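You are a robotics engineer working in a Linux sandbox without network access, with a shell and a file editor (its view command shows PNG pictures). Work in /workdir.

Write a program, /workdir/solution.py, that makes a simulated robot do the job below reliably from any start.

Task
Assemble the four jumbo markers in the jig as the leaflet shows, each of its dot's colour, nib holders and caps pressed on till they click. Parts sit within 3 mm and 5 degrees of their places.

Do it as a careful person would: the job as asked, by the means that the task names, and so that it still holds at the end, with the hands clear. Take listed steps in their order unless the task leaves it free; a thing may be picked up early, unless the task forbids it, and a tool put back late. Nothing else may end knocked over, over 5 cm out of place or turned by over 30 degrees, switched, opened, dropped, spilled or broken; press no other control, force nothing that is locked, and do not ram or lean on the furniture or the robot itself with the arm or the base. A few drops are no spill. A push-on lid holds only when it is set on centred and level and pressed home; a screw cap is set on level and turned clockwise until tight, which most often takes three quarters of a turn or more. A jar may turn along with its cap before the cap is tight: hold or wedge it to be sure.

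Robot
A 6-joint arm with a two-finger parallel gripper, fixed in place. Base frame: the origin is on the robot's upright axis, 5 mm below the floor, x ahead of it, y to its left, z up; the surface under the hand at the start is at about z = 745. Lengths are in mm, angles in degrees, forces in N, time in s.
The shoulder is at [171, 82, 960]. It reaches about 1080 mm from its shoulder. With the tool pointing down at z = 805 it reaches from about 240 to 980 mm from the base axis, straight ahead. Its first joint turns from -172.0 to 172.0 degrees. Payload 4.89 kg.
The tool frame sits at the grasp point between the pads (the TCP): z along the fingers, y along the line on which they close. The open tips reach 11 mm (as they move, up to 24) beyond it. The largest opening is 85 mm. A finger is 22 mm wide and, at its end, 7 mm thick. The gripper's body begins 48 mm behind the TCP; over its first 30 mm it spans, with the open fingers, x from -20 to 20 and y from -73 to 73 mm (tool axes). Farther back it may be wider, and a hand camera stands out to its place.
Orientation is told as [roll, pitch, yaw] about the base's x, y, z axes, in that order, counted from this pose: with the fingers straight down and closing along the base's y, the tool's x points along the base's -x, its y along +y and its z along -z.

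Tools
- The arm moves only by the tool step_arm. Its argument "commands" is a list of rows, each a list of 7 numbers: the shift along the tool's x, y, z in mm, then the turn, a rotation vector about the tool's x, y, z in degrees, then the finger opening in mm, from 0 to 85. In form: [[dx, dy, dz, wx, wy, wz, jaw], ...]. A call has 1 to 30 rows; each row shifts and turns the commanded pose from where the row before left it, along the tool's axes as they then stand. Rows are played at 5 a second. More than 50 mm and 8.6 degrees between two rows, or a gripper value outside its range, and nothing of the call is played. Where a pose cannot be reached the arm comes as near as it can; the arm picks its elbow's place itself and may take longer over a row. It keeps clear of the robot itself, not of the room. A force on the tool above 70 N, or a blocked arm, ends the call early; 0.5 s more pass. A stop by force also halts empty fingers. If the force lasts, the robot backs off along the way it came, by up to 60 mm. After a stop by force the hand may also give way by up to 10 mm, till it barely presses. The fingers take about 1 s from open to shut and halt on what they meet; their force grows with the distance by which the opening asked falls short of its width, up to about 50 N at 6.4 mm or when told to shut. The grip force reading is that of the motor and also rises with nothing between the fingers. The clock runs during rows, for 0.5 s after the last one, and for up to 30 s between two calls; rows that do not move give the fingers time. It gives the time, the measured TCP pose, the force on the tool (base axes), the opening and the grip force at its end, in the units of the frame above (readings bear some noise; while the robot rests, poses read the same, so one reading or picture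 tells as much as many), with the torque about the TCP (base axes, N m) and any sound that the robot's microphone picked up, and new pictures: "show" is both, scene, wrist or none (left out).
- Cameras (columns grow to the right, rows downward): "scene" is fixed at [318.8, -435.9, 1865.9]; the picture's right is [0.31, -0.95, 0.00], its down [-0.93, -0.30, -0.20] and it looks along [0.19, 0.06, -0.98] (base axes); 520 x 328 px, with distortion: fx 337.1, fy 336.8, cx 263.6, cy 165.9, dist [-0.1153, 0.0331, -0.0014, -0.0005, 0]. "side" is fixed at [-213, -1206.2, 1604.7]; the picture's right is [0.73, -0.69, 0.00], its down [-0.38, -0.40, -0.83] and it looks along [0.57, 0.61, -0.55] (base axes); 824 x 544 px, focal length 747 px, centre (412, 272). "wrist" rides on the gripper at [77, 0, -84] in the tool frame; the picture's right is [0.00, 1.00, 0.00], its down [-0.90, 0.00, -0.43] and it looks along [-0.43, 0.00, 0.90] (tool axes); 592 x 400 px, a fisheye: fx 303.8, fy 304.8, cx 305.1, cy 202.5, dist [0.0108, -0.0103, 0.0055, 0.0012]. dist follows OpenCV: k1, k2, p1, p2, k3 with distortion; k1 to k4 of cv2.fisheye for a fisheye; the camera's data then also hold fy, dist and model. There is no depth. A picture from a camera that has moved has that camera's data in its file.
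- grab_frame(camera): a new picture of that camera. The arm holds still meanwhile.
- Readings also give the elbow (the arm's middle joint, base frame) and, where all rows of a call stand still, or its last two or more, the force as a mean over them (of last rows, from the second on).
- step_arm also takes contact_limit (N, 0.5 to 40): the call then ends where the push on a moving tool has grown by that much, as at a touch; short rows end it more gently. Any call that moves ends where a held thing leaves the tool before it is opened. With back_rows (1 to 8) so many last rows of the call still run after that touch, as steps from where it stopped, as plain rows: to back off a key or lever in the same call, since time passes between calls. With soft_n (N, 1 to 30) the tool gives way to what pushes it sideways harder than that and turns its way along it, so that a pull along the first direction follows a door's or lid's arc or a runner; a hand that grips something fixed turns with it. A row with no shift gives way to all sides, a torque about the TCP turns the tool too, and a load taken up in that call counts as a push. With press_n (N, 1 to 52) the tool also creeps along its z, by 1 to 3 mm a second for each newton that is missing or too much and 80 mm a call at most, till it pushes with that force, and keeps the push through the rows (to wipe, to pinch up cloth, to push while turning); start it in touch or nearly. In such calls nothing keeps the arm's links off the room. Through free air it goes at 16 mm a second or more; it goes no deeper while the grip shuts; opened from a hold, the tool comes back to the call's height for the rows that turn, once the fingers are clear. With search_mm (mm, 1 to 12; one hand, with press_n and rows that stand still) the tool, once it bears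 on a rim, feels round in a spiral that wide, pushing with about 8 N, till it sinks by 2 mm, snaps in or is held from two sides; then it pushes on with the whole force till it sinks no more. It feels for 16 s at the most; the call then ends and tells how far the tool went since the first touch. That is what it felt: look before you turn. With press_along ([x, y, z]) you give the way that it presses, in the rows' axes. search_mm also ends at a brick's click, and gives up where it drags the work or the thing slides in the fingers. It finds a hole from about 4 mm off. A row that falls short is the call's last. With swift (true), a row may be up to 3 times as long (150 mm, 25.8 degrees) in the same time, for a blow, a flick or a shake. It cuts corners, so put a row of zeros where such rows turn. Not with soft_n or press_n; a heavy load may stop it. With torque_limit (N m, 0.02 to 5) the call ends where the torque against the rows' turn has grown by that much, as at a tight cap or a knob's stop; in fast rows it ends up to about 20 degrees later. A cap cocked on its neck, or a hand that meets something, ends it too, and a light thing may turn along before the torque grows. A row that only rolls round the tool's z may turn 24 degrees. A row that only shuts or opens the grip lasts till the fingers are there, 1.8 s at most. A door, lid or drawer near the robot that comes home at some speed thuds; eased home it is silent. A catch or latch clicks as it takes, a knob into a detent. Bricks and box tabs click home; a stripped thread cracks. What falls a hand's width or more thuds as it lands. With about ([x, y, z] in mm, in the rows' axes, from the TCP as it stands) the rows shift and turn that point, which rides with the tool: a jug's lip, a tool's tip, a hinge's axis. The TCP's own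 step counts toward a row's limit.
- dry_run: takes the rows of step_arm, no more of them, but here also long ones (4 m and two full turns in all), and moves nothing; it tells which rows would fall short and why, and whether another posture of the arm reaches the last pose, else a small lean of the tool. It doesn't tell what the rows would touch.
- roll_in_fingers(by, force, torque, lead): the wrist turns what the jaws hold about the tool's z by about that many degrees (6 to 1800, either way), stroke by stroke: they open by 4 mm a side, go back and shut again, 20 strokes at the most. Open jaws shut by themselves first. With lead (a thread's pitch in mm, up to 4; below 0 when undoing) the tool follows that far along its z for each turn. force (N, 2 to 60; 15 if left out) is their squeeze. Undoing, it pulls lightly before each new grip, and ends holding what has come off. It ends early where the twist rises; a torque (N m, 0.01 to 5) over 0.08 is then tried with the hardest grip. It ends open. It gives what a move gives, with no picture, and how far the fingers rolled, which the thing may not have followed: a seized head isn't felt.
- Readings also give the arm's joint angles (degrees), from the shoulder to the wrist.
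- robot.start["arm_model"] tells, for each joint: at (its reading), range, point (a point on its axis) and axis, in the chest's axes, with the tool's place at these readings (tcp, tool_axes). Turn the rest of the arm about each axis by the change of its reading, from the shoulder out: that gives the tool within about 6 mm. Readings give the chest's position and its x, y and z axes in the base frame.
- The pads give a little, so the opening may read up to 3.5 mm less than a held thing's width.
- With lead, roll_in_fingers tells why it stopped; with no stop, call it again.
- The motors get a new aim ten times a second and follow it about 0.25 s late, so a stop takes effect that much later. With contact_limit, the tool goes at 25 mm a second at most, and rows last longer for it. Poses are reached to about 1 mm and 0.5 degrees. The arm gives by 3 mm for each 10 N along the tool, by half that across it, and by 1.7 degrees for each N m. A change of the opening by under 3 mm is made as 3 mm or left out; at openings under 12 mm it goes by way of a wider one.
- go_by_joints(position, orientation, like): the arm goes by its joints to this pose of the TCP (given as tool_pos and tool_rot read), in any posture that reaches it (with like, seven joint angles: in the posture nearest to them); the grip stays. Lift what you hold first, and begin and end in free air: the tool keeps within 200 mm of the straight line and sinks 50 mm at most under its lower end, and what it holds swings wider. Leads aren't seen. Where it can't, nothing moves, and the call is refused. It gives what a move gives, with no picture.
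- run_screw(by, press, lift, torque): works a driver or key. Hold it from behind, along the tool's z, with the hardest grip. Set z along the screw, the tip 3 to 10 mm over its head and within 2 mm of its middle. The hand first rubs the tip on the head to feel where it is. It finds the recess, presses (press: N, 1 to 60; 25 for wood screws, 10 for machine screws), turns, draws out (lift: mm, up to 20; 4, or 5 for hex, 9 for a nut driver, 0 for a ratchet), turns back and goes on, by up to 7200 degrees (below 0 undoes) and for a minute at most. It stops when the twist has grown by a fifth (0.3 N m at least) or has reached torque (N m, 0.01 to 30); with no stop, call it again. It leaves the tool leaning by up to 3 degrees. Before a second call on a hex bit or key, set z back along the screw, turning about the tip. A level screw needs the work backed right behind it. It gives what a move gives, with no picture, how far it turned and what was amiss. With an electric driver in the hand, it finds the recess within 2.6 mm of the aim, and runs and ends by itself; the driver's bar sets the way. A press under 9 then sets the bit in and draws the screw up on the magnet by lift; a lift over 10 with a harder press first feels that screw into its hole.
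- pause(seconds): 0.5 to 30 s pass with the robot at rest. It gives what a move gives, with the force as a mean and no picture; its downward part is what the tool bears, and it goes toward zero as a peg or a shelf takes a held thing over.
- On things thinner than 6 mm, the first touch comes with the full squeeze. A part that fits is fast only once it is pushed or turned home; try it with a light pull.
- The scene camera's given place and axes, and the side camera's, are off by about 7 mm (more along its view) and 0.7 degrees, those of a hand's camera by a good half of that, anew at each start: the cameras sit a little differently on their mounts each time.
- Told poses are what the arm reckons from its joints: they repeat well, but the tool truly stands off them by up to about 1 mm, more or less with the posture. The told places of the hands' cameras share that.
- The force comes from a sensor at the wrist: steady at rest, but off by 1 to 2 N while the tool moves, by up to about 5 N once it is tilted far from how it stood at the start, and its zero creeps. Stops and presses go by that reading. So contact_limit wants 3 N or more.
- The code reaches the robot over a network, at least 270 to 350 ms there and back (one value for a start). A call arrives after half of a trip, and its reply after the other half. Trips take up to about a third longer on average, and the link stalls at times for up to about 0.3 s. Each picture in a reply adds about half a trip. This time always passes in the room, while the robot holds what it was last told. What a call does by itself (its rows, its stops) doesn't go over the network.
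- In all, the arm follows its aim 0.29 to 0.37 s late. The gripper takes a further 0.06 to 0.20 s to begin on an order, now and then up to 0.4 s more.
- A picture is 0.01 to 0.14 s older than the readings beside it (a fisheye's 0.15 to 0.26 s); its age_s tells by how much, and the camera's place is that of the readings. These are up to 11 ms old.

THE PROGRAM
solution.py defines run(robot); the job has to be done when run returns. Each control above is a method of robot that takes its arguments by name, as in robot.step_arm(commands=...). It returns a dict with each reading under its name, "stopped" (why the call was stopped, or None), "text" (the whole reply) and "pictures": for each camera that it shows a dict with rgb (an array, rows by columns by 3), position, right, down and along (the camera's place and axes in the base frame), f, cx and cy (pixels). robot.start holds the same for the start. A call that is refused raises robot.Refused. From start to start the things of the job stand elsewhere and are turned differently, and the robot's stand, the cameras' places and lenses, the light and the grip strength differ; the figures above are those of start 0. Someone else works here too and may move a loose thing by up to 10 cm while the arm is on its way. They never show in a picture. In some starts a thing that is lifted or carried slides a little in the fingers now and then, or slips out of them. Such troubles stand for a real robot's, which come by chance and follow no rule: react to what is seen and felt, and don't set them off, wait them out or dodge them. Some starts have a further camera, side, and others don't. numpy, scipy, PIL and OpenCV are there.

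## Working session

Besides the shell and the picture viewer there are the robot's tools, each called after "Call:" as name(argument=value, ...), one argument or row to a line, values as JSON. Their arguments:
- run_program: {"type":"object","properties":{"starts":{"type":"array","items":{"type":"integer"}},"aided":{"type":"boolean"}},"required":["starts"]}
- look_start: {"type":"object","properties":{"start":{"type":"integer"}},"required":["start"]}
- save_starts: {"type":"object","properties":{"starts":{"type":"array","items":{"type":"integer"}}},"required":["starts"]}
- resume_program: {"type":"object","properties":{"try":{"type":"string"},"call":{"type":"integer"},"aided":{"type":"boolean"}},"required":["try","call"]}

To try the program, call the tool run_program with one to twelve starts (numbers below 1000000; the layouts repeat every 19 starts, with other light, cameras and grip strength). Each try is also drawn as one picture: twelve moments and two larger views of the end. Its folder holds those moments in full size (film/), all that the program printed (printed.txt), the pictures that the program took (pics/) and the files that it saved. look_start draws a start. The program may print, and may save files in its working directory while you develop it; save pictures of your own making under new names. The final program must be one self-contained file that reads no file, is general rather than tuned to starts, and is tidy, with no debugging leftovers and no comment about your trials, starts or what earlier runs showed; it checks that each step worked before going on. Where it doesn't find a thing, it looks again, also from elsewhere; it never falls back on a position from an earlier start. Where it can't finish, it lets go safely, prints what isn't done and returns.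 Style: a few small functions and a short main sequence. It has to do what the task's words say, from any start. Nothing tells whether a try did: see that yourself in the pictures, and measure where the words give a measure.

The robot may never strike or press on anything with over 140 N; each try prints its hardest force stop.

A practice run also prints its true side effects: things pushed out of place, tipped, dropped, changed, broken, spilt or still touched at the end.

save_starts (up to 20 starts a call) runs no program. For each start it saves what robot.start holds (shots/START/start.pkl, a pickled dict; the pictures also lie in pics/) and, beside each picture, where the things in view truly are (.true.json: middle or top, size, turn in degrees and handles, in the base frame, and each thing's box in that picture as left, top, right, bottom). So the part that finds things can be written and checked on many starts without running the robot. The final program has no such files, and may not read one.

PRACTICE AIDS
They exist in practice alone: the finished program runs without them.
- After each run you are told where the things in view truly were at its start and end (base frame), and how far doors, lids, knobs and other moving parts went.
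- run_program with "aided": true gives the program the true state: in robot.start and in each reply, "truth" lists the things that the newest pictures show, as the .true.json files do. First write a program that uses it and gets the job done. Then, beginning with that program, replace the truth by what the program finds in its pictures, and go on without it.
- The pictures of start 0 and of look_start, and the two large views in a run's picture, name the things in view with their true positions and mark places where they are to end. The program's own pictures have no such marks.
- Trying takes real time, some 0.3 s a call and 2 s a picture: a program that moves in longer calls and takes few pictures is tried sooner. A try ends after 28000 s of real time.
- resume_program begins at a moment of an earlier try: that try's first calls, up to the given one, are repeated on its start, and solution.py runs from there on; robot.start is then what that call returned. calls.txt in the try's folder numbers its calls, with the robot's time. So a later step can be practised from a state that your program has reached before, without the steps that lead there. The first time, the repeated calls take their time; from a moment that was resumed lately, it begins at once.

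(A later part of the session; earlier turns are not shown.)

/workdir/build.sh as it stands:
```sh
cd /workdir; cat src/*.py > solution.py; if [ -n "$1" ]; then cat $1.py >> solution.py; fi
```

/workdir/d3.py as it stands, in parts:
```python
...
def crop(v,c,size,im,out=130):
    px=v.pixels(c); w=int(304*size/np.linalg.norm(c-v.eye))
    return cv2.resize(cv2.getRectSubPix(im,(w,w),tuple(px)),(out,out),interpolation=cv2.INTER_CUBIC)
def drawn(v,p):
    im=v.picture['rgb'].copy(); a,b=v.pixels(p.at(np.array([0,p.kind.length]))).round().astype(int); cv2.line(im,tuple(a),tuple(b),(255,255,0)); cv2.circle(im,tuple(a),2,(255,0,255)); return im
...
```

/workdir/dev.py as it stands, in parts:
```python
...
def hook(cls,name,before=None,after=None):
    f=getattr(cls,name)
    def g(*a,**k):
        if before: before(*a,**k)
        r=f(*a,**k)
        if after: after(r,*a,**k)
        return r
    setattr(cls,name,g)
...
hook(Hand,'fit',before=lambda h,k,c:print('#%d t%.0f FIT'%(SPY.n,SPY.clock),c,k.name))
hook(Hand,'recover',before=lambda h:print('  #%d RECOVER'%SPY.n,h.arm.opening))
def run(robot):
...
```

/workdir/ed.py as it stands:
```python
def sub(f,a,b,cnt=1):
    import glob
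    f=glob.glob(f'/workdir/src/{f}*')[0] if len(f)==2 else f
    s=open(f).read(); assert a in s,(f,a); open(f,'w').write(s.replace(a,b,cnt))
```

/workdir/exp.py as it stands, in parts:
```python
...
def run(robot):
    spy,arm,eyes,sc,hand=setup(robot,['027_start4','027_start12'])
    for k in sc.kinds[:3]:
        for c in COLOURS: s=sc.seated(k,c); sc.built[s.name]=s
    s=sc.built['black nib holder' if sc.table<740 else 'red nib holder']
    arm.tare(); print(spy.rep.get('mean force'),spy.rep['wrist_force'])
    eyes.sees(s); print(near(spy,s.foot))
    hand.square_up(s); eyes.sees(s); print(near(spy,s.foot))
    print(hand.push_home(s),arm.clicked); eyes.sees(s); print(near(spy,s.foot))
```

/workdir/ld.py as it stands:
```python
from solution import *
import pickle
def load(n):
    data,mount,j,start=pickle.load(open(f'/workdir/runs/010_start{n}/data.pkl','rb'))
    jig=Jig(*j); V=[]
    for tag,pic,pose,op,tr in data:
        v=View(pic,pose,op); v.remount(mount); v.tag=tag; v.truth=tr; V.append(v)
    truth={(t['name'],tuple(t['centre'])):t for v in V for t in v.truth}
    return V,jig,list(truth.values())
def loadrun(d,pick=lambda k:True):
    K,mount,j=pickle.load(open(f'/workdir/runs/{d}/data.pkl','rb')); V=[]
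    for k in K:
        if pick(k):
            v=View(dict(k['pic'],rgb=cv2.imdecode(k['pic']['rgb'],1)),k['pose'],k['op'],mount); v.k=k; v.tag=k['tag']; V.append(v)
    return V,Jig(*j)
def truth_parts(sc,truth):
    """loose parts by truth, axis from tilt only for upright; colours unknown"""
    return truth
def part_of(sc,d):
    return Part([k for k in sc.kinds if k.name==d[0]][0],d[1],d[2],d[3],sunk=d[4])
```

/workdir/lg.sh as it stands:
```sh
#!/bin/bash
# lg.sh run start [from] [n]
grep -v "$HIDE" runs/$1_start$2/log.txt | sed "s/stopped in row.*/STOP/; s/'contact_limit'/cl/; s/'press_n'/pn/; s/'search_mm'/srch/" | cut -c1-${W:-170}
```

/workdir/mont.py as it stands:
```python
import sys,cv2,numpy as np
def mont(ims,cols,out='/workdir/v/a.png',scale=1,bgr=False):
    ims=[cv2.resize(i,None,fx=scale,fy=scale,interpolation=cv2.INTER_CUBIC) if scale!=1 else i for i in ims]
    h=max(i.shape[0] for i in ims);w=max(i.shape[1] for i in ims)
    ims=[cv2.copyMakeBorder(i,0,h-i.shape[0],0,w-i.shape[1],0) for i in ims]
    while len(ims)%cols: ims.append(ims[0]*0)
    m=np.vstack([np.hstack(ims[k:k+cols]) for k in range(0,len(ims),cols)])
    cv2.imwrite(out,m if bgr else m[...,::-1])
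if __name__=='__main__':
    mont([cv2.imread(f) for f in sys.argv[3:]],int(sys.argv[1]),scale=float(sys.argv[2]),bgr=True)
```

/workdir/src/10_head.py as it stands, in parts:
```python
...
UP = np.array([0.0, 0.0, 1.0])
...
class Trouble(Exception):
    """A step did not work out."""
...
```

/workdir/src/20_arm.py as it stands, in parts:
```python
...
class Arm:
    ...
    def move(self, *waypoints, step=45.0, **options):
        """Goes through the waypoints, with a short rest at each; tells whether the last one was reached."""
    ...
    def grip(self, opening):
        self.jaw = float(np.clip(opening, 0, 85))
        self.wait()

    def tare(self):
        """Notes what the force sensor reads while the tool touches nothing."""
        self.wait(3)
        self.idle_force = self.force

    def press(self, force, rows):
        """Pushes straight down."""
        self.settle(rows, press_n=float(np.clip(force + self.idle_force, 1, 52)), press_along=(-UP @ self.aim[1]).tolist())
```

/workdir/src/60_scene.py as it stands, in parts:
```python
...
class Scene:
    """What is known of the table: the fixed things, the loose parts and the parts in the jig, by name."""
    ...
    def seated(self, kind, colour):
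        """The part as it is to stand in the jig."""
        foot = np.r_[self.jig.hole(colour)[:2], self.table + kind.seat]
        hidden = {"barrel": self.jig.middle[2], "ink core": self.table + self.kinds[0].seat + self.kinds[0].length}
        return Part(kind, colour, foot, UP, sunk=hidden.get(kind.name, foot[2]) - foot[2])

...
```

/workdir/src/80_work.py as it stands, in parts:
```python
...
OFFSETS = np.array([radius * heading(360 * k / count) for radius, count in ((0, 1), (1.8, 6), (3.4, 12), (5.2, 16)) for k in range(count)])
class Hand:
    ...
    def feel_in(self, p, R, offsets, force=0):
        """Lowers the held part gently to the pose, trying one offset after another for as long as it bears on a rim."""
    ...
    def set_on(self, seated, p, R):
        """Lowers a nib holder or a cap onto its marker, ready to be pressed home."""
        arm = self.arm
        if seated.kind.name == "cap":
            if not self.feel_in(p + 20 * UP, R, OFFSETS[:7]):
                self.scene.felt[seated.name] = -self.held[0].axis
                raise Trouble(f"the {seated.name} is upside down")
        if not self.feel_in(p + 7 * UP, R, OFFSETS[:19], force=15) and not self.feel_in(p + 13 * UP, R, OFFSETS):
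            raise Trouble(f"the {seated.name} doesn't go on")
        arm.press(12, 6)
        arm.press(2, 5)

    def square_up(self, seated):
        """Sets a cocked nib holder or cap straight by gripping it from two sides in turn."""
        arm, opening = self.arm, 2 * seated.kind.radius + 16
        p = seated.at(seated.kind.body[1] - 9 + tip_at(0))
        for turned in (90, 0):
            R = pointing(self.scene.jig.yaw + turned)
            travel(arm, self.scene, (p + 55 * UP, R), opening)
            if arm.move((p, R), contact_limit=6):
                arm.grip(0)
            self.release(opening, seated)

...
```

Call:
resume_program(
  try="027_start12",
  call=378,
  aided=true,
)

```text
start 12: the program ran to its end; ended at 998 s after 41 calls; force stops 0; side effects: none; picture: runs/029_start12/film.png
truly, at the start (base frame, mm): marker barrel middle [861.0, 163.0, 792.0], turned -159.0 degrees; ink core middle [629.0, 158.0, 801.0], turned -92.0 degrees; marker barrel middle [454.0, 224.0, 792.0], turned -150.0 degrees; ink core middle [627.0, 51.0, 801.0], turned -92.0 degrees; marker barrel middle [691.0, -57.0, 792.0], turned -175.0 degrees; ink core middle [631.0, 211.0, 801.0], turned -92.0 degrees; marker barrel middle [554.0, 175.0, 792.0], turned -135.0 degrees; ink core middle [628.0, 104.0, 801.0], turned -92.0 degrees; nib holder middle [644.0, -325.0, 762.0], turned 145.0 degrees; jumbo cap middle [764.0, -336.0, 761.0], turned -6.0 degrees; nib holder middle [486.0, -526.0, 762.0], turned -12.0 degrees; jumbo cap middle [546.0, -380.0, 761.0], turned -68.0 degrees; nib holder middle [784.0, -122.0, 762.0], turned 101.0 degrees; jumbo cap middle [651.0, -484.0, 761.0], turned -74.0 degrees; nib holder middle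 [569.0, -252.0, 762.0], turned -110.0 degrees; jumbo cap middle [458.0, -457.0, 761.0], turned 69.0 degrees
truly, at the end (base frame, mm): marker barrel middle [637.0, -104.0, 798.0], turned -179.0 degrees; ink core middle [637.0, -104.0, 805.0], turned -114.0 degrees; marker barrel middle [635.0, -157.0, 798.0], turned 131.0 degrees; ink core middle [636.0, -157.0, 805.0], turned -101.0 degrees; marker barrel middle [634.0, -211.0, 798.0], turned 140.0 degrees; ink core middle [633.0, -210.0, 805.0], turned -120.0 degrees; marker barrel middle [633.0, -264.0, 798.0], turned -176.0 degrees; ink core middle [633.0, -264.0, 805.0], turned -123.0 degrees; nib holder middle [637.0, -104.0, 857.0], turned 159.0 degrees; jumbo cap middle [764.0, -336.0, 761.0], turned -6.0 degrees; nib holder middle [636.0, -157.0, 857.0], turned 171.0 degrees; jumbo cap middle [546.0, -380.0, 761.0], turned -68.0 degrees; nib holder middle [634.0, -211.0, 858.0], turned 169.0 degrees; jumbo cap middle [651.0, -484.0, 761.0], turned -74.0 degrees; nib holder middle [633.0, -264.0, 857.0], turned -172.0 degrees; jumbo cap middle [458.0, -457.0, 761.0], turned 69.0 degrees
```

```bash
cd /workdir && cat runs/028*/log.txt runs/029*/log.txt
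```

```text
[-0.1, -0.41, -0.67] [-0.2, -0.5, -0.6]
[('barrel', [574.0, -253.0, 781.0], 0), ('core', [574.0, -253.0, 788.0], 1), ('holder', [566.0, -253.0, 844.0], 19)]
[('barrel', [574.0, -254.0, 781.0], 0), ('core', [574.0, -254.0, 788.0], 0), ('holder', [574.0, -254.0, 846.0], 2)]
True True
[('barrel', [574.0, -253.0, 781.0], 0), ('core', [574.0, -253.0, 788.0], 0), ('holder', [574.0, -253.0, 839.0], 0)]
[0.85, 0.01, -0.88] [0.8, -0.1, -0.8]
[('barrel', [634.0, -211.0, 798.0], 0), ('core', [634.0, -210.0, 805.0], 0), ('holder', [634.0, -206.0, 864.0], 12)]
[('barrel', [634.0, -211.0, 798.0], 0), ('core', [633.0, -210.0, 805.0], 0), ('holder', [634.0, -207.0, 864.0], 9)]
True True
[('barrel', [634.0, -211.0, 798.0], 0), ('core', [633.0, -210.0, 805.0], 0), ('holder', [634.0, -211.0, 858.0], 0)]
```

```bash
cd /workdir && cat > p1.py <<'E'
from ed import sub
sub('80','''            if arm.move((p, R), contact_limit=6):
                arm.grip(0)
''','''            arm.tare()
            if arm.move((p, R), contact_limit=6):
                arm.grip(0)
                arm.press(15, 6)
                arm.press(2, 5)
''')
sub('80','''        if seated.kind.name == "cap":
            if not self.feel_in(p + 20 * UP, R, OFFSETS[:7]):
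                self.scene.felt[seated.name] = -self.held[0].axis
                raise Trouble(f"the {seated.name} is upside down")
''','''        if seated.kind.name == "cap" and not self.feel_in(p + 20 * UP, R, OFFSETS[:7]):
            self.scene.felt[seated.name] = -self.held[0].axis
            raise Trouble(f"the {seated.name} is upside down")
''')
sub('dev.py','''hook(Hand,'recover\'''','''hook(Hand,'square_up',before=lambda h,s:print('the SQUARE',s.name))
hook(Hand,'recover\'''')
E
python3 p1.py; ./build.sh dev
sed -i "s/, \$(grep -c \"'press_n': 14\" \$d\/log.txt) seton, \$(grep -c search_mm \$d\/log.txt) srch/, \$(grep -c \"'press_n': 15\" \$d\/log.txt) p15/" tb.sh; cat tb.sh | head -3 | cut -c1-300
```

```text
#!/bin/bash
for d in runs/$1_start*; do echo "== ${d#*_} $(grep -c PUSH $d/log.txt) push, $(grep -c ' lay ' $d/log.txt) lay, $(grep -c ' roll ' $d/log.txt) roll, $(grep -c "'press_n': 15" $d/log.txt) p15, $(tail -1 $d/log.txt)"; grep -E "^the |^a |^there|^neither|FORGET|SEARCH|Error|missing \[\(" $d/log.txt | g
```

Call:
run_program(
  starts=[1,5,6,8,11,13,14,16,18],
  aided=true,
)

```text
start 1: the program ran to its end; ended at 1346 s after 545 calls; force stops 0; side effects: none; picture: runs/030_start1/film.png
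truly, at the start (base frame, mm): marker barrel middle [177.0, 641.0, 778.0], turned -144.0 degrees; ink core middle [157.0, 750.0, 786.0], turned -45.0 degrees; marker barrel middle [457.0, 689.0, 778.0], turned 53.0 degrees; ink core middle [232.0, 675.0, 786.0], turned -45.0 degrees; marker barrel middle [52.0, 895.0, 778.0], turned -46.0 degrees; ink core middle [119.0, 788.0, 786.0], turned -45.0 degrees; marker barrel middle [365.0, 690.0, 778.0], turned 145.0 degrees; ink core middle [194.0, 713.0, 786.0], turned -45.0 degrees; nib holder middle [524.0, 428.0, 748.0], turned -155.0 degrees; jumbo cap middle [601.0, 226.0, 747.0], turned 11.0 degrees; nib holder middle [560.0, 560.0, 748.0], turned -105.0 degrees; jumbo cap middle [633.0, 347.0, 747.0], turned -133.0 degrees; nib holder middle [470.0, 610.0, 748.0], turned -136.0 degrees; jumbo cap middle [446.0, 331.0, 747.0], turned -92.0 degrees; nib holder middle [598.0, 396.0, 748.0], turned -144.0 degrees; jumbo cap middle [790.0, 429.0, 747.0], turned -25.0 degrees
truly, at the end (base frame, mm): marker barrel middle [353.0, 576.0, 784.0], turned -124.0 degrees; ink core middle [352.0, 576.0, 791.0], turned -72.0 degrees; marker barrel middle [390.0, 539.0, 784.0], turned 42.0 degrees; ink core middle [391.0, 539.0, 791.0], turned -66.0 degrees; marker barrel middle [428.0, 501.0, 784.0], turned -74.0 degrees; ink core middle [428.0, 501.0, 791.0], turned -77.0 degrees; marker barrel middle [466.0, 463.0, 784.0], turned 124.0 degrees; ink core middle [467.0, 463.0, 791.0], turned -74.0 degrees; nib holder middle [353.0, 576.0, 843.0], turned -101.0 degrees; jumbo cap middle [353.0, 576.0, 859.0], turned -112.0 degrees; nib holder middle [390.0, 539.0, 843.0], turned -130.0 degrees; jumbo cap middle [390.0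, 539.0, 859.0], turned -130.0 degrees; nib holder middle [428.0, 501.0, 843.0], turned 128.0 degrees; jumbo cap middle [428.0, 501.0, 859.0], turned -126.0 degrees; nib holder middle [466.0, 463.0, 843.0], turned 112.0 degrees; jumbo cap middle [466.0, 463.0, 859.0], turned -151.0 degrees

start 5: the program ran to its end; ended at 1147 s after 470 calls; force stops 0; side effects: none; picture: runs/030_start5/film.png
truly, at the start (base frame, mm): marker barrel middle [648.0, -360.0, 780.0], turned -41.0 degrees; ink core middle [595.0, 19.0, 788.0], turned -95.0 degrees; marker barrel middle [524.0, -242.0, 780.0], turned 88.0 degrees; ink core middle [586.0, -87.0, 788.0], turned -95.0 degrees; marker barrel middle [651.0, -252.0, 780.0], turned -122.0 degrees; ink core middle [599.0, 72.0, 788.0], turned -95.0 degrees; marker barrel middle [768.0, 56.0, 780.0], turned 75.0 degrees; ink core middle [590.0, -34.0, 788.0], turned -95.0 degrees; nib holder middle [449.0, -303.0, 749.0], turned 154.0 degrees; jumbo cap middle [546.0, -598.0, 749.0], turned 35.0 degrees; nib holder middle [609.0, -489.0, 749.0], turned 10.0 degrees; jumbo cap middle [519.0, -527.0, 749.0], turned 111.0 degrees; nib holder middle [515.0, -684.0, 749.0], turned 70.0 degrees; jumbo cap middle [364.0, -386.0, 749.0], turned 84.0 degrees; nib holder middle [649.0, -426.0, 749.0], turned 1.0 degrees; jumbo cap middle [619.0, -592.0, 749.0], turned -108.0 degrees
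truly, at the end (base frame, mm): marker barrel middle [588.0, -243.0, 785.0], turned -37.0 degrees; ink core middle [588.0, -243.0, 792.0], turned -118.0 degrees; marker barrel middle [583.0, -296.0, 785.0], turned 54.0 degrees; ink core middle [583.0, -295.0, 792.0], turned -115.0 degrees; marker barrel middle [579.0, -349.0, 785.0], turned -133.0 degrees; ink core middle [579.0, -349.0, 792.0], turned -133.0 degrees; marker barrel middle [574.0, -402.0, 785.0], turned 25.0 degrees; ink core middle [574.0, -403.0, 792.0], turned -130.0 degrees; nib holder middle [588.0, -244.0, 844.0], turned 157.0 degrees; jumbo cap middle [588.0, -244.0, 860.0], turned 156.0 degrees; nib holder middle [583.0, -296.0, 844.0], turned 154.0 degrees; jumbo cap middle [583.0, -296.0, 861.0], turned 171.0 degrees; nib holder middle [579.0, -349.0, 844.0], turned 164.0 degrees; jumbo cap middle [579.0, -349.0, 860.0], turned 173.0 degrees; nib holder middle [574.0, -402.0, 844.0], turned 160.0 degrees; jumbo cap middle [574.0, -402.0, 860.0], turned 170.0 degrees

start 6: the program ran to its end; ended at 1059 s after 442 calls; force stops 0; side effects: none; picture: runs/030_start6/film.png
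truly, at the start (base frame, mm): marker barrel middle [932.0, 41.0, 784.0], turned -145.0 degrees; ink core middle [958.0, -8.0, 793.0], turned -133.0 degrees; marker barrel middle [799.0, -146.0, 784.0], turned -92.0 degrees; ink core middle [881.0, -90.0, 793.0], turned -133.0 degrees; marker barrel middle [987.0, -179.0, 784.0], turned 166.0 degrees; ink core middle [996.0, 33.0, 793.0], turned -133.0 degrees; marker barrel middle [756.0, -174.0, 784.0], turned -127.0 degrees; ink core middle [920.0, -49.0, 793.0], turned -133.0 degrees; nib holder middle [503.0, -367.0, 752.0], turned 164.0 degrees; jumbo cap middle [700.0, -399.0, 752.0], turned 35.0 degrees; nib holder middle [628.0, -660.0, 752.0], turned 126.0 degrees; jumbo cap middle [511.0, -461.0, 752.0], turned 171.0 degrees; nib holder middle [418.0, -419.0, 752.0], turned 38.0 degrees; jumbo cap middle [590.0, -298.0, 752.0], turned 14.0 degrees; nib holder middle [376.0, -593.0, 752.0], turned 17.0 degrees; jumbo cap middle [488.0, -715.0, 752.0], turned 173.0 degrees
truly, at the end (base frame, mm): marker barrel middle [793.0, -208.0, 790.0], turned -133.0 degrees; ink core middle [793.0, -208.0, 798.0], turned -135.0 degrees; marker barrel middle [755.0, -250.0, 790.0], turned -101.0 degrees; ink core middle [754.0, -249.0, 798.0], turned -151.0 degrees; marker barrel middle [716.0, -291.0, 790.0], turned -164.0 degrees; ink core middle [716.0, -291.0, 798.0], turned -140.0 degrees; marker barrel middle [678.0, -331.0, 790.0], turned -147.0 degrees; ink core middle [678.0, -332.0, 798.0], turned -153.0 degrees; nib holder middle [793.0, -208.0, 852.0], turned 140.0 degrees; jumbo cap middle [793.0, -209.0, 869.0], turned 139.0 degrees; nib holder middle [755.0, -249.0, 852.0], turned 120.0 degrees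; jumbo cap middle [755.0, -249.0, 869.0], turned 151.0 degrees; nib holder middle [716.0, -291.0, 852.0], turned 139.0 degrees; jumbo cap middle [716.0, -291.0, 869.0], turned 151.0 degrees; nib holder middle [678.0, -331.0, 852.0], turned 149.0 degrees; jumbo cap middle [678.0, -331.0, 869.0], turned 150.0 degrees

start 8: the program ran to its end; ended at 1799 s after 757 calls; force stops 0; side effects: none; picture: runs/030_start8/film.png
truly, at the start (base frame, mm): marker barrel middle [647.0, -157.0, 784.0], turned -160.0 degrees; ink core middle [711.0, 99.0, 792.0], turned -95.0 degrees; marker barrel middle [520.0, -35.0, 784.0], turned -53.0 degrees; ink core middle [701.0, -6.0, 792.0], turned -95.0 degrees; marker barrel middle [695.0, 256.0, 784.0], turned 39.0 degrees; ink core middle [716.0, 151.0, 792.0], turned -95.0 degrees; marker barrel middle [772.0, -179.0, 784.0], turned 103.0 degrees; ink core middle [706.0, 47.0, 792.0], turned -95.0 degrees; nib holder middle [468.0, -592.0, 754.0], turned 45.0 degrees; jumbo cap middle [602.0, -696.0, 753.0], turned -133.0 degrees; nib holder middle [696.0, -565.0, 754.0], turned 154.0 degrees; jumbo cap middle [669.0, -512.0, 753.0], turned 5.0 degrees; nib holder middle [803.0, -299.0, 754.0], turned 173.0 degrees; jumbo cap middle [536.0, -349.0, 753.0], turned 29.0 degrees; nib holder middle [580.0, -186.0, 754.0], turned -80.0 degrees; jumbo cap middle [547.0, -619.0, 753.0], turned -131.0 degrees
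truly, at the end (base frame, mm): marker barrel middle [699.0, -164.0, 789.0], turned 160.0 degrees; ink core middle [700.0, -165.0, 796.0], turned -112.0 degrees; marker barrel middle [694.0, -216.0, 789.0], turned -71.0 degrees; ink core middle [694.0, -216.0, 796.0], turned -118.0 degrees; marker barrel middle [689.0, -268.0, 789.0], turned -35.0 degrees; ink core middle [689.0, -268.0, 796.0], turned -125.0 degrees; marker barrel middle [684.0, -321.0, 789.0], turned 82.0 degrees; nib holder middle [699.0, -164.0, 847.0], turned 170.0 degrees; jumbo cap middle [699.0, -164.0, 863.0], turned 159.0 degrees; nib holder middle [694.0, -216.0, 847.0], turned 171.0 degrees; jumbo cap middle [694.0, -216.0, 863.0], turned 160.0 degrees; nib holder middle [689.0, -268.0, 847.0], turned 161.0 degrees; jumbo cap middle [689.0, -268.0, 863.0], turned 160.0 degrees; nib holder middle [684.0, -321.0, 847.0], turned 35.0 degrees; jumbo cap middle [684.0, -321.0, 863.0], turned 160.0 degrees; leaflet middle [972.0, -181.0, 866.0], turned -103.0 degrees

start 11: the program ran to its end; ended at 1982 s after 795 calls; force stops 0; side effects: none; picture: runs/030_start11/film.png
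truly, at the start (base frame, mm): marker barrel middle [762.0, -363.0, 776.0], turned -22.0 degrees; ink core middle [848.0, -93.0, 785.0], turned -134.0 degrees; marker barrel middle [1023.0, -244.0, 776.0], turned -103.0 degrees; ink core middle [771.0, -174.0, 785.0], turned -134.0 degrees; marker barrel middle [789.0, 14.0, 776.0], turned 130.0 degrees; ink core middle [887.0, -53.0, 785.0], turned -134.0 degrees; marker barrel middle [708.0, -23.0, 776.0], turned 48.0 degrees; ink core middle [810.0, -134.0, 785.0], turned -134.0 degrees; nib holder middle [690.0, -467.0, 744.0], turned -49.0 degrees; jumbo cap middle [336.0, -638.0, 744.0], turned 41.0 degrees; nib holder middle [499.0, -561.0, 744.0], turned -86.0 degrees; jumbo cap middle [354.0, -521.0, 744.0], turned -33.0 degrees; nib holder middle [377.0, -449.0, 744.0], turned -155.0 degrees; jumbo cap middle [590.0, -469.0, 744.0], turned -21.0 degrees; nib holder middle [505.0, -731.0, 744.0], turned -117.0 degrees; jumbo cap middle [373.0, -763.0, 744.0], turned -28.0 degrees
truly, at the end (base frame, mm): marker barrel middle [681.0, -292.0, 782.0], turned 94.0 degrees; ink core middle [681.0, -292.0, 790.0], turned -144.0 degrees; marker barrel middle [643.0, -333.0, 782.0], turned -122.0 degrees; ink core middle [644.0, -332.0, 790.0], turned -157.0 degrees; marker barrel middle [604.0, -373.0, 782.0], turned 135.0 degrees; ink core middle [605.0, -373.0, 790.0], turned -157.0 degrees; marker barrel middle [565.0, -413.0, 782.0], turned 4.0 degrees; ink core middle [565.0, -412.0, 790.0], turned -164.0 degrees; nib holder middle [681.0, -292.0, 844.0], turned -154.0 degrees; jumbo cap middle [681.0, -292.0, 861.0], turned 150.0 degrees; nib holder middle [643.0, -333.0, 844.0], turned 140.0 degrees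; jumbo cap middle [643.0, -333.0, 861.0], turned 150.0 degrees; nib holder middle [604.0, -373.0, 844.0], turned 156.0 degrees; jumbo cap middle [604.0, -373.0, 861.0], turned 95.0 degrees; nib holder middle [565.0, -413.0, 844.0], turned 129.0 degrees; jumbo cap middle [565.0, -413.0, 861.0], turned 163.0 degrees

start 13: the program ran to its end; ended at 1443 s after 628 calls; force stops 0; side effects: none; picture: runs/030_start13/film.png
truly, at the start (base frame, mm): marker barrel middle [672.0, 219.0, 778.0], turned 116.0 degrees; ink core middle [346.0, 532.0, 786.0], turned -38.0 degrees; marker barrel middle [312.0, 671.0, 778.0], turned 151.0 degrees; ink core middle [431.0, 465.0, 786.0], turned -38.0 degrees; marker barrel middle [517.0, 216.0, 778.0], turned -22.0 degrees; ink core middle [303.0, 565.0, 786.0], turned -38.0 degrees; marker barrel middle [620.0, 457.0, 778.0], turned 105.0 degrees; ink core middle [388.0, 498.0, 786.0], turned -38.0 degrees; nib holder middle [891.0, 153.0, 747.0], turned 86.0 degrees; jumbo cap middle [601.0, 271.0, 746.0], turned 1.0 degrees; nib holder middle [794.0, 316.0, 747.0], turned 110.0 degrees; jumbo cap middle [715.0, 136.0, 746.0], turned 67.0 degrees; nib holder middle [854.0, -4.0, 747.0], turned -107.0 degrees; jumbo cap middle [825.0, 244.0, 746.0], turned 13.0 degrees; nib holder middle [596.0, 176.0, 747.0], turned -92.0 degrees; jumbo cap middle [698.0, 396.0, 746.0], turned 1.0 degrees
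truly, at the end (base frame, mm): marker barrel middle [672.0, 219.0, 778.0], turned 116.0 degrees; ink core middle [346.0, 532.0, 786.0], turned -38.0 degrees; marker barrel middle [602.0, 349.0, 783.0], turned 94.0 degrees; ink core middle [602.0, 349.0, 791.0], turned -60.0 degrees; marker barrel middle [645.0, 315.0, 783.0], turned -14.0 degrees; ink core middle [645.0, 315.0, 791.0], turned -74.0 degrees; marker barrel middle [688.0, 282.0, 783.0], turned 76.0 degrees; ink core middle [688.0, 282.0, 791.0], turned -65.0 degrees; nib holder middle [891.0, 153.0, 747.0], turned 86.0 degrees; jumbo cap middle [426.0, 303.0, 746.0], turned 55.0 degrees; nib holder middle [603.0, 349.0, 843.0], turned -150.0 degrees; jumbo cap middle [603.0, 348.0, 860.0], turned -150.0 degrees; nib holder middle [645.0, 315.0, 843.0], turned -128.0 degrees; jumbo cap middle [645.0, 315.0, 860.0], turned -143.0 degrees; nib holder middle [688.0, 282.0, 843.0], turned -130.0 degrees; jumbo cap middle [687.0, 282.0, 860.0], turned -140.0 degrees

start 14: the program ran to its end; ended at 1074 s after 447 calls; force stops 0; side effects: none; picture: runs/030_start14/film.png
truly, at the start (base frame, mm): marker barrel middle [781.0, -207.0, 780.0], turned 117.0 degrees; ink core middle [674.0, 113.0, 788.0], turned -95.0 degrees; marker barrel middle [561.0, -57.0, 780.0], turned -13.0 degrees; ink core middle [666.0, 9.0, 788.0], turned -95.0 degrees; marker barrel middle [751.0, -259.0, 780.0], turned -110.0 degrees; ink core middle [678.0, 165.0, 788.0], turned -95.0 degrees; marker barrel middle [719.0, -149.0, 780.0], turned -76.0 degrees; ink core middle [670.0, 61.0, 788.0], turned -95.0 degrees; nib holder middle [472.0, -287.0, 750.0], turned -61.0 degrees; jumbo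 cap middle [566.0, -166.0, 750.0], turned 16.0 degrees; nib holder middle [469.0, -198.0, 750.0], turned -59.0 degrees; jumbo cap middle [445.0, -391.0, 750.0], turned 166.0 degrees; nib holder middle [731.0, -326.0, 750.0], turned 65.0 degrees; jumbo cap middle [468.0, -574.0, 750.0], turned 76.0 degrees; nib holder middle [776.0, -695.0, 750.0], turned -157.0 degrees; jumbo cap middle [630.0, -424.0, 750.0], turned -88.0 degrees
truly, at the end (base frame, mm): marker barrel middle [667.0, -150.0, 786.0], turned 68.0 degrees; ink core middle [667.0, -150.0, 793.0], turned -111.0 degrees; marker barrel middle [663.0, -202.0, 786.0], turned -23.0 degrees; ink core middle [663.0, -203.0, 793.0], turned -117.0 degrees; marker barrel middle [659.0, -255.0, 786.0], turned -143.0 degrees; ink core middle [659.0, -255.0, 793.0], turned -129.0 degrees; marker barrel middle [655.0, -307.0, 786.0], turned -105.0 degrees; ink core middle [655.0, -306.0, 793.0], turned -136.0 degrees; nib holder middle [667.0, -150.0, 844.0], turned 171.0 degrees; jumbo cap middle [667.0, -150.0, 860.0], turned -175.0 degrees; nib holder middle [663.0, -202.0, 844.0], turned 170.0 degrees; jumbo cap middle [663.0, -202.0, 860.0], turned 159.0 degrees; nib holder middle [659.0, -254.0, 844.0], turned 170.0 degrees; jumbo cap middle [659.0, -254.0, 860.0], turned 161.0 degrees; nib holder middle [655.0, -307.0, 844.0], turned 169.0 degrees; jumbo cap middle [655.0, -307.0, 860.0], turned 159.0 degrees

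start 16: the program ran to its end; ended at 1456 s after 608 calls; force stops 0; side effects: none; picture: runs/030_start16/film.png
truly, at the start (base frame, mm): marker barrel middle [550.0, 0.0, 787.0], turned -99.0 degrees; ink core middle [605.0, 283.0, 795.0], turned -83.0 degrees; marker barrel middle [528.0, 194.0, 787.0], turned 59.0 degrees; ink core middle [617.0, 180.0, 795.0], turned -83.0 degrees; marker barrel middle [866.0, 194.0, 787.0], turned 137.0 degrees; ink core middle [598.0, 335.0, 795.0], turned -83.0 degrees; marker barrel middle [724.0, 36.0, 787.0], turned -159.0 degrees; ink core middle [611.0, 231.0, 795.0], turned -83.0 degrees; nib holder middle [701.0, -326.0, 758.0], turned 77.0 degrees; jumbo cap middle [720.0, -11.0, 757.0], turned 20.0 degrees; nib holder middle [563.0, -512.0, 758.0], turned -89.0 degrees; jumbo cap middle [791.0, -196.0, 757.0], turned 80.0 degrees; nib holder middle [722.0, -119.0, 758.0], turned 142.0 degrees; jumbo cap middle [711.0, -255.0, 757.0], turned -76.0 degrees; nib holder middle [909.0, -407.0, 758.0], turned 13.0 degrees; jumbo cap middle [777.0, -304.0, 757.0], turned 84.0 degrees
truly, at the end (base frame, mm): marker barrel middle [649.0, 23.0, 793.0], turned -100.0 degrees; ink core middle [649.0, 22.0, 800.0], turned -116.0 degrees; marker barrel middle [655.0, -28.0, 793.0], turned -55.0 degrees; ink core middle [654.0, -28.0, 800.0], turned -101.0 degrees; marker barrel middle [661.0, -80.0, 793.0], turned 88.0 degrees; ink core middle [661.0, -80.0, 800.0], turned -124.0 degrees; marker barrel middle [667.0, -132.0, 793.0], turned -170.0 degrees; ink core middle [667.0, -132.0, 800.0], turned -114.0 degrees; nib holder middle [649.0, 23.0, 850.0], turned -180.0 degrees; jumbo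 cap middle [649.0, 23.0, 866.0], turned 179.0 degrees; nib holder middle [655.0, -28.0, 851.0], turned -179.0 degrees; jumbo cap middle [655.0, -28.0, 866.0], turned -180.0 degrees; nib holder middle [661.0, -80.0, 850.0], turned -177.0 degrees; jumbo cap middle [661.0, -80.0, 866.0], turned 171.0 degrees; nib holder middle [667.0, -132.0, 851.0], turned 54.0 degrees; jumbo cap middle [667.0, -132.0, 866.0], turned 170.0 degrees

start 18: the program ran to its end; ended at 2034 s after 897 calls; force stops 0; side effects: none; picture: runs/030_start18/film.png
truly, at the start (base frame, mm): marker barrel middle [687.0, 121.0, 787.0], turned 52.0 degrees; ink core middle [566.0, 153.0, 795.0], turned -92.0 degrees; marker barrel middle [560.0, 309.0, 787.0], turned -107.0 degrees; ink core middle [562.0, 44.0, 795.0], turned -92.0 degrees; marker barrel middle [422.0, -178.0, 787.0], turned -26.0 degrees; ink core middle [568.0, 207.0, 795.0], turned -92.0 degrees; marker barrel middle [492.0, -194.0, 787.0], turned 125.0 degrees; ink core middle [564.0, 99.0, 795.0], turned -92.0 degrees; nib holder middle [443.0, -546.0, 756.0], turned -132.0 degrees; jumbo cap middle [525.0, -462.0, 755.0], turned 169.0 degrees; nib holder middle [491.0, -402.0, 756.0], turned -110.0 degrees; jumbo cap middle [452.0, -334.0, 755.0], turned -97.0 degrees; nib holder middle [349.0, -547.0, 756.0], turned -32.0 degrees; jumbo cap middle [708.0, -517.0, 755.0], turned 44.0 degrees; nib holder middle [601.0, -515.0, 756.0], turned -51.0 degrees; jumbo cap middle [627.0, -86.0, 755.0], turned 65.0 degrees
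truly, at the end (base frame, mm): marker barrel middle [572.0, -108.0, 792.0], turned 32.0 degrees; ink core middle [572.0, -108.0, 800.0], turned -119.0 degrees; marker barrel middle [570.0, -162.0, 792.0], turned 178.0 degrees; ink core middle [571.0, -162.0, 800.0], turned -109.0 degrees; marker barrel middle [568.0, -217.0, 792.0], turned -58.0 degrees; ink core middle [569.0, -216.0, 800.0], turned -129.0 degrees; marker barrel middle [566.0, -271.0, 792.0], turned 114.0 degrees; ink core middle [567.0, -272.0, 800.0], turned -131.0 degrees; nib holder middle [572.0, -108.0, 852.0], turned 172.0 degrees; jumbo cap middle [572.0, -108.0, 869.0], turned 151.0 degrees; nib holder middle [570.0, -162.0, 852.0], turned 163.0 degrees; jumbo cap middle [570.0, -162.0, 869.0], turned 160.0 degrees; nib holder middle [568.0, -217.0, 852.0], turned 159.0 degrees; jumbo cap middle [568.0, -217.0, 869.0], turned 160.0 degrees; nib holder middle [566.0, -271.0, 852.0], turned 159.0 degrees; jumbo cap middle [566.0, -271.0, 869.0], turned 160.0 degrees
```

```bash
cd /workdir; ./tb.sh 030
```

```text
== start1 4 push, 4 lay, 0 roll, 4 p15, END calls 545 pics 146 clock 1345.4 real 852 cpu 79
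FORGET green nib holder;#56 SEARCH green nib holder;a move was cut short (stopped in row 18: the held thing left the tool; the commanded pose ;#83 SEARCH red nib holder;a move was cut short (stopped in row 8: the held thing left the tool; the commanded pose i;#163 SEARCH red barrel;a move was cut short (stopped in row 10: the held thing left the tool; the commanded pose ;#417 SEARCH red nib holder;
== start11 7 push, 5 lay, 0 roll, 0 p15, END calls 795 pics 155 clock 1982.1 real 1207 cpu 84
the red barrel doesn't go in;the black barrel doesn't go in;a move was cut short (stopped in row 9: the held thing left the tool; the commanded pose i;#311 SEARCH black barrel;FORGET black nib holder;#325 SEARCH black barrel;the fingers didn't close on the black barrel;#359 SEARCH black barrel;the black barrel isn't where it was;2 the green cap is upside down;
== start13 6 push, 4 lay, 0 roll, 0 p15, END calls 628 pics 110 clock 1443.0 real 929 cpu 87
the black barrel isn't where it was;the green barrel doesn't go in;the black barrel isn't where it was;the green barrel doesn't go in;3 the black barrel isn't where it was;the black marker is NOT finished;
== start14 7 push, 1 lay, 0 roll, 0 p15, END calls 447 pics 103 clock 1073.6 real 730 cpu 70

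== start16 5 push, 4 lay, 0 roll, 0 p15, END calls 608 pics 130 clock 1456.0 real 913 cpu 78
a move was cut short (stopped in row 2: the held thing left the tool; the commanded pose i;#76 SEARCH green nib holder;a move was cut short (stopped in row 4: the held thing left the tool; the commanded pose i;#114 SEARCH blue barrel;the red barrel doesn't go in;
== start18 8 push, 4 lay, 0 roll, 16 p15, END calls 897 pics 115 clock 2034.2 real 1410 cpu 79
the black barrel doesn't go in;2 the blue barrel doesn't go in;the black nib holder doesn't go on;
== start5 5 push, 0 lay, 0 roll, 18 p15, END calls 470 pics 98 clock 1146.8 real 787 cpu 64

== start6 4 push, 0 lay, 0 roll, 0 p15, END calls 442 pics 113 clock 1059.1 real 719 cpu 69
the blue nib holder isn't where it was;#137 SEARCH blue nib holder;
== start8 4 push, 3 lay, 0 roll, 0 p15, END calls 757 pics 123 clock 1799.0 real 1173 cpu 78
the red barrel doesn't go in;the black barrel doesn't go in;the red barrel doesn't go in;the green nib holder isn't where it was;#622 SEARCH green nib holder;
```

```bash
cd /workdir && HIDE=xxx W=150 ./lg.sh 030 8 | awk '/FIT red barrel/{f=1} f{print} /RECOVER/{if(f)exit}' | head -22;  HIDE='cl: ' W=150 ./lg.sh 030 13 | awk '/FIT black barrel/{f=1} f{print} /RECOVER/{f=0}' | head -12; HIDE=xxx W=150 ./lg.sh 030 11 | awk '/FIT green cap/{f=1} f{print} /RECOVER/{if(f)exit}' | head -22; HIDE=xxx W=150 ./lg.sh 030 18 | awk '/FIT black nib/{f=1} f{print} /RECOVER/{if(f)exit}' | sed -n '7,16p;50,56p'
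```

```text
#47 t111 FIT red barrel
  #51 inspect red barrel m0.79 at [695.3 254.8 784.3] ax [-0. -0.  1.] err [-0.3  1.2 -0.3] tilt 0 dyaw 131 2 
  #51 take red barrel slant 0 w 24.0 open 38.0 cost 0
   hover 1 m0.77 moved 0.6 err [ 0.1  0.7 -0.3] tilt 0 dyaw 126
   hover 3 m0.78 moved 0.6 err [ 0.2  0.9 -0.3] tilt 0 dyaw 137
    #55 t158 2 {cl: 8} pos [694.4, 255.6, 804.6] F [-0.1, -0.5, -0.4] op 38.4   
   held 23.6
   INHAND red barrel [-1.2  0.   1.5] 0
  #60 insert red barrel [ 688.5 -268.4  810.2]
    #61 t174 16 {cl: 5} pos [689.4, -267.9, 840.8] F [0.3, -0.1, -0.1] op 23.6 STOP
    #63 t178 10 {cl: 5} pos [690.8, -268.7, 842.2] F [-0.2, -0.3, -0.3] op 23.6 STOP
    #65 t182 12 {cl: 5} pos [688.9, -267.2, 840.3] F [0.1, -0.2, -0.4] op 23.6 STOP
    #67 t186 10 {cl: 5} pos [688.4, -267.4, 839.8] F [0.8, -2.8, -1.3] op 23.6 STOP
    #69 t190 10 {cl: 5} pos [686.2, -267.3, 842.1] F [0.2, -0.4, -0.1] op 23.6 STOP
    #71 t194 13 {cl: 5} pos [687.9, -269.7, 841.1] F [0.4, 0.4, -0.2] op 23.6 STOP
    #73 t198 11 {cl: 5} pos [688.8, -270.6, 842.2] F [0.4, 0.2, 0.2] op 23.6 STOP
    #75 t203 13 {cl: 5} pos [691.8, -268.7, 842.1] F [0.2, 0.0, 0.3] op 23.6 STOP
    #77 t207 12 {cl: 5} pos [691.5, -266.6, 842.0] F [0.3, -0.1, 0.0] op 23.6 STOP
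    #79 t211 12 {cl: 5} pos [690.1, -265.5, 842.2] F [0.3, -0.3, -0.2] op 23.6 STOP
    #81 t215 12 {cl: 5} pos [689.0, -264.5, 842.0] F [0.7, -0.1, 0.1] op 23.6 STOP
    #83 t220 12 {cl: 5} pos [687.6, -267.0, 841.0] F [1.0, -1.1, 0.6] op 23.6 STOP
    #85 t224 11 {cl: 5} pos [684.7, -265.6, 842.1] F [0.1, 0.0, -0.3] op 23.6 STOP
#77 t202 FIT black barrel
  #81 inspect black barrel m0.48 at [672.  218.6 778.3] ax [0. 0. 1.] err [-0.   0.4 -0.3] tilt 0 dyaw 101 2 
  #81 take black barrel slant 0 w 25.0 open 39.0 cost 0
   hover 1 m0.18 moved 3.4 err [-0.8  3.8 -0.3] tilt 0 dyaw 124
the black barrel isn't where it was
  #83 RECOVER 38.4
#212 t497 FIT black barrel
  #216 inspect black barrel m0.49 at [671.9 218.6 778.3] ax [0. 0. 1.] err [ 0.1  0.4 -0.3] tilt 0 dyaw 56 2 
  #216 take black barrel slant 0 w 25.0 open 39.0 cost 0
   hover 1 m0.16 moved 3.5 err [-0.8  3.8 -0.3] tilt 0 dyaw 66
the black barrel isn't where it was
  #218 RECOVER 39.1
#671 t1668 FIT green cap
   hollow green cap [ 0.88 -0.47  0.  ] 0.96
   hollow green cap [-0.88  0.47 -0.  ] 0.1
  #675 inspect green cap m0.79 at [ 372.1 -763.1  743.3] ax [ 0.88 -0.47  0.  ] err [0.9 0.1 0.7] tilt 90 dyaw 0 2 
  #675 take green cap slant 66 w 23.7 open 37.7 cost 12
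   hover 1 m0.72 moved 1.4 err [0.2 1.3 0.7] tilt 90 dyaw 0
   hover 3 m0.73 moved 0.7 err [0.6 0.7 0.7] tilt 90 dyaw 0
    #679 t1695 1 {cl: 8} pos [378.2, -762.7, 761.6] F [0.5, 1.1, -0.6] op 38.1   
   held 24.4
   INHAND green cap [-0.5  0.1 -1.2] 1
  #684 insert green cap [ 550.6 -401.4  867.1]
    #685 t1713 18 {cl: 5} pos [550.4, -401.7, 887.4] F [1.9, -0.5, -1.3] op 24.4   
    #687 t1717 6 {cl: 5} pos [552.3, -402.0, 887.2] F [1.4, -0.7, -1.2] op 24.4   
    #689 t1720 6 {cl: 5} pos [551.5, -399.9, 887.5] F [1.4, -0.8, -0.9] op 24.4   
    #691 t1724 6 {cl: 5} pos [549.7, -399.9, 887.5] F [1.3, -0.7, -0.7] op 24.4   
    #693 t1728 6 {cl: 5} pos [548.2, -401.4, 887.5] F [1.6, -0.4, -1.0] op 24.4   
    #695 t1731 6 {cl: 5} pos [549.2, -403.4, 887.7] F [1.1, -0.4, -1.1] op 24.4   
    #697 t1735 6 {cl: 5} pos [551.1, -402.8, 888.0] F [1.1, -0.4, -1.0] op 24.4   
the green cap is upside down
  #698 RECOVER 24.4
   held 25.2
   INHAND black nib holder [-1.  -0.8 -1.4] 1
  #583 insert black nib holder [ 558.4 -102.7  847.1]
    #584 t1345 21 {cl: 5} pos [557.4, -103.1, 854.2] F [2.9, 2.6, 2.6] op 25.2   
    #586 t1349 9 {cl: 5} pos [559.3, -102.4, 854.5] F [2.2, 2.6, 2.5] op 25.2   
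    #588 t1353 9 {cl: 5} pos [559.1, -101.4, 854.5] F [2.4, 2.0, 1.9] op 25.2   
    #590 t1357 9 {cl: 5} pos [557.1, -101.3, 854.7] F [2.8, 2.6, 1.5] op 25.2   
    #592 t1361 9 {cl: 5} pos [556.5, -102.7, 854.8] F [2.6, 2.3, 1.2] op 25.2   
    #594 t1365 9 {cl: 5} pos [557.1, -104.4, 854.9] F [2.5, 2.7, 0.6] op 25.2   
    #596 t1370 9 {cl: 5} pos [559.0, -105.0, 855.3] F [2.6, 2.4, 0.8] op 25.2   
    #664 t1498 6 {cl: 5} pos [562.4, -99.2, 860.7] F [2.5, 2.4, 0.9] op 25.2   
    #666 t1501 6 {cl: 5} pos [560.5, -98.0, 861.0] F [2.5, 2.6, 0.6] op 25.2   
    #668 t1505 6 {cl: 5} pos [558.5, -97.9, 861.2] F [2.3, 2.3, 1.1] op 25.2   
    #670 t1508 6 {cl: 5} pos [556.4, -98.6, 861.1] F [2.9, 2.5, 0.7] op 25.2   
    #672 t1512 6 {cl: 5} pos [554.3, -98.9, 860.9] F [2.8, 2.4, 0.6] op 25.2   
    #674 t1516 6 {cl: 5} pos [553.9, -100.9, 861.1] F [2.6, 2.7, 0.6] op 25.2   
    #676 t1519 6 {cl: 5} pos [553.5, -102.7, 860.7] F [2.8, 2.6, 0.7] op 25.2   
```

```bash
cd /workdir && export OMP_NUM_THREADS=1 OPENBLAS_NUM_THREADS=1; ./build.sh; cat > d5.py <<'E'
# d5.py run n n n : crops around the current part with black map
from ld import *
from d3 import crop,drawn
from mont import mont
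import sys
N=list(map(int,sys.argv[2:]))
V,jig=loadrun(sys.argv[1],lambda k:k['n'] in N); sc=Scene(jig); a=[];b=[]
for v in V:
    p=part_of(sc,v.k['cur']); a.append(crop(v,p.heart,170,drawn(v,p),230)); b.append(crop(v,p.heart,170,np.dstack([(v.maps[c].clip(0,1)*255).astype(np.uint8) for c in (p.colour,'white','white')]),230))
mont(a+b,len(a))
E
python3 d5.py 030_start13 79 81 83; HIDE='cl: \|pn: ' W=170 ./lg.sh 030 11 | awk '/#311 SEARCH/{f=1} f{print} /FIT .* ink/{exit}' | head -50
```

```text
  #311 SEARCH black barrel
   FORGET black nib holder
   found black barrel m0.59 at [ 694.6 -440.9  744.3] ax [-0.91  0.42  0.  ] err [-3.6 -4.1 -0.3] tilt 90 dyaw 79
  #325 SEARCH black barrel
   found black barrel m0.68 at [ 688.2 -447.9  744.3] ax [-0.75  0.66  0.  ] err [ 2.8  2.9 -0.3] tilt 90 dyaw 96
   hollow black barrel [-0.79  0.62  0.  ] 0.12
   hollow black barrel [ 0.79 -0.62 -0.  ] None
  #341 inspect black barrel m0.36 at [ 697.6 -454.5  744.3] ax [ 0.79 -0.62 -0.  ] err [-6.6  9.5 -0.3] tilt 90 dyaw -88 4 
  #341 take black barrel slant 90 w 21.6 open 35.6 cost 20
   hover 1 m0.64 moved 1.7 err [-7.8  7.9 -0.3] tilt 90 dyaw -90
   hover 5 m0.32 moved 1.9 err [-7.8  7.6 -0.3] tilt 90 dyaw -90
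    #345 t809 1 {cl: 8} pos [737.4, -480.8, 761.8] F [-0.1, 0.2, 0.1] op 35.3   
the fingers didn't close on the black barrel
  #347 RECOVER 36.1
#349 t815 FIT black barrel
  #359 SEARCH black barrel
   found black barrel m0.71 at [ 688.3 -447.   747.6] ax [-0.76  0.64 -0.05] err [ 2.7  2.  -3.6] tilt 90 dyaw 94
   hollow black barrel [-0.84  0.54  0.  ] 0.17
   hollow black barrel [ 0.84 -0.54 -0.  ] None
  #375 inspect black barrel m0.34 at [ 691.1 -444.1  744.3] ax [-0.84  0.54  0.  ] err [-0.1 -0.9 -0.3] tilt 90 dyaw 87 4 
  #375 take black barrel slant 90 w 21.6 open 35.6 cost 20
   hover 1 None
   hover 5 m0.34 moved 0.2 err [-0.1 -1.1 -0.3] tilt 90 dyaw 87
    #379 t909 1 {cl: 8} pos [650.9, -418.9, 761.0] F [0.1, 0.0, -0.3] op 36.1   
   held 21.3
  #381 lay black barrel [ 504. -267.  744.]
    #384 t923 1 {cl: 5} pos [550.8, -292.3, 760.8] F [0.1, 0.5, 0.8] op 21.3   
   hollow black barrel [ 0.85 -0.53  0.  ] 0.34
   hollow black barrel [-0.85  0.53 -0.  ] 0.07
  #396 inspect black barrel m0.43 at [ 510.3 -267.2  744.3] ax [ 0.85 -0.53  0.  ] err [-1.3 -0.8 -0.3] tilt 90 dyaw 91 4 
  #396 take black barrel slant 66 w 25.9 open 39.9 cost 1
   hover 1 m0.67 moved 4.3 err [-3.2  3.  -0.3] tilt 90 dyaw 90
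the black barrel isn't where it was
  #398 RECOVER 40.0
#400 t970 FIT black barrel
   hollow black barrel [ 0.85 -0.53  0.  ] 0.62
   hollow black barrel [-0.85  0.53 -0.  ] 0.09
  #409 inspect black barrel m0.39 at [ 510.2 -267.2  744.3] ax [ 0.85 -0.53  0.  ] err [-1.2 -0.8 -0.3] tilt 90 dyaw 91 4 
  #409 take black barrel slant 66 w 25.9 open 39.9 cost 1
   hover 1 m0.66 moved 2.0 err [-0.2  0.8 -0.3] tilt 90 dyaw 90
   hover 5 m0.41 moved 0.7 err [-0.8 -0.3 -0.3] tilt 90 dyaw 91
    #413 t1010 1 {cl: 8} pos [525.1, -277.7, 759.3] F [-0.3, 0.7, -0.1] op 40.3   
   held 25.2
   INHAND black barrel [ 0.9 -0.   0.1] 1
  #418 insert black barrel [ 669.4 -282.1  801.5]
    #419 t1026 16 {cl: 5} pos [669.6, -282.1, 826.4] F [0.7, -0.7, -0.1] op 25.2   
   #423 sees black barrel m0.78 off [-0.  -0.4 -0.7] err [-0.1 -0.1 -1. ] tilt 0 dyaw 94
   hollow red cap [-0.35 -0.94  0.  ] 0.83
   hollow red cap [ 0.35  0.94 -0.  ] 0.06
  #428 inspect red cap m0.88 at [ 590.5 -468.4  743.3] ax [-0.35 -0.94  0.  ] err [-0.5 -0.6  0.7] tilt 90 dyaw 90 2 
```

View /workdir/v/a.png

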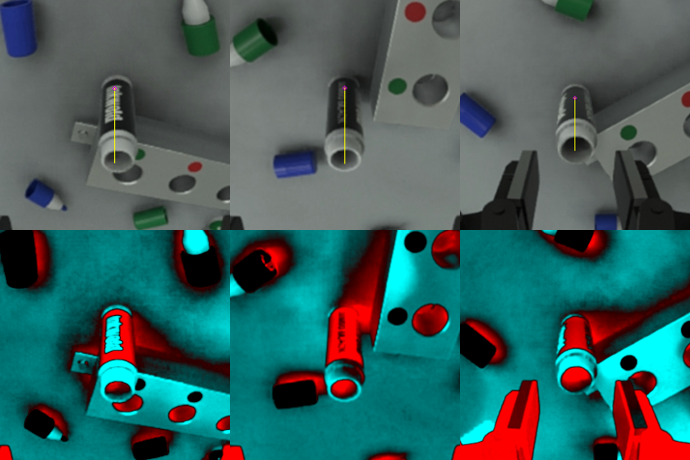

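```bash
cd /workdir && export OMP_NUM_THREADS=1 OPENBLAS_NUM_THREADS=1; python3 d5.py 030_start11 335 337 339 341 392
```

```text
(no output)
```

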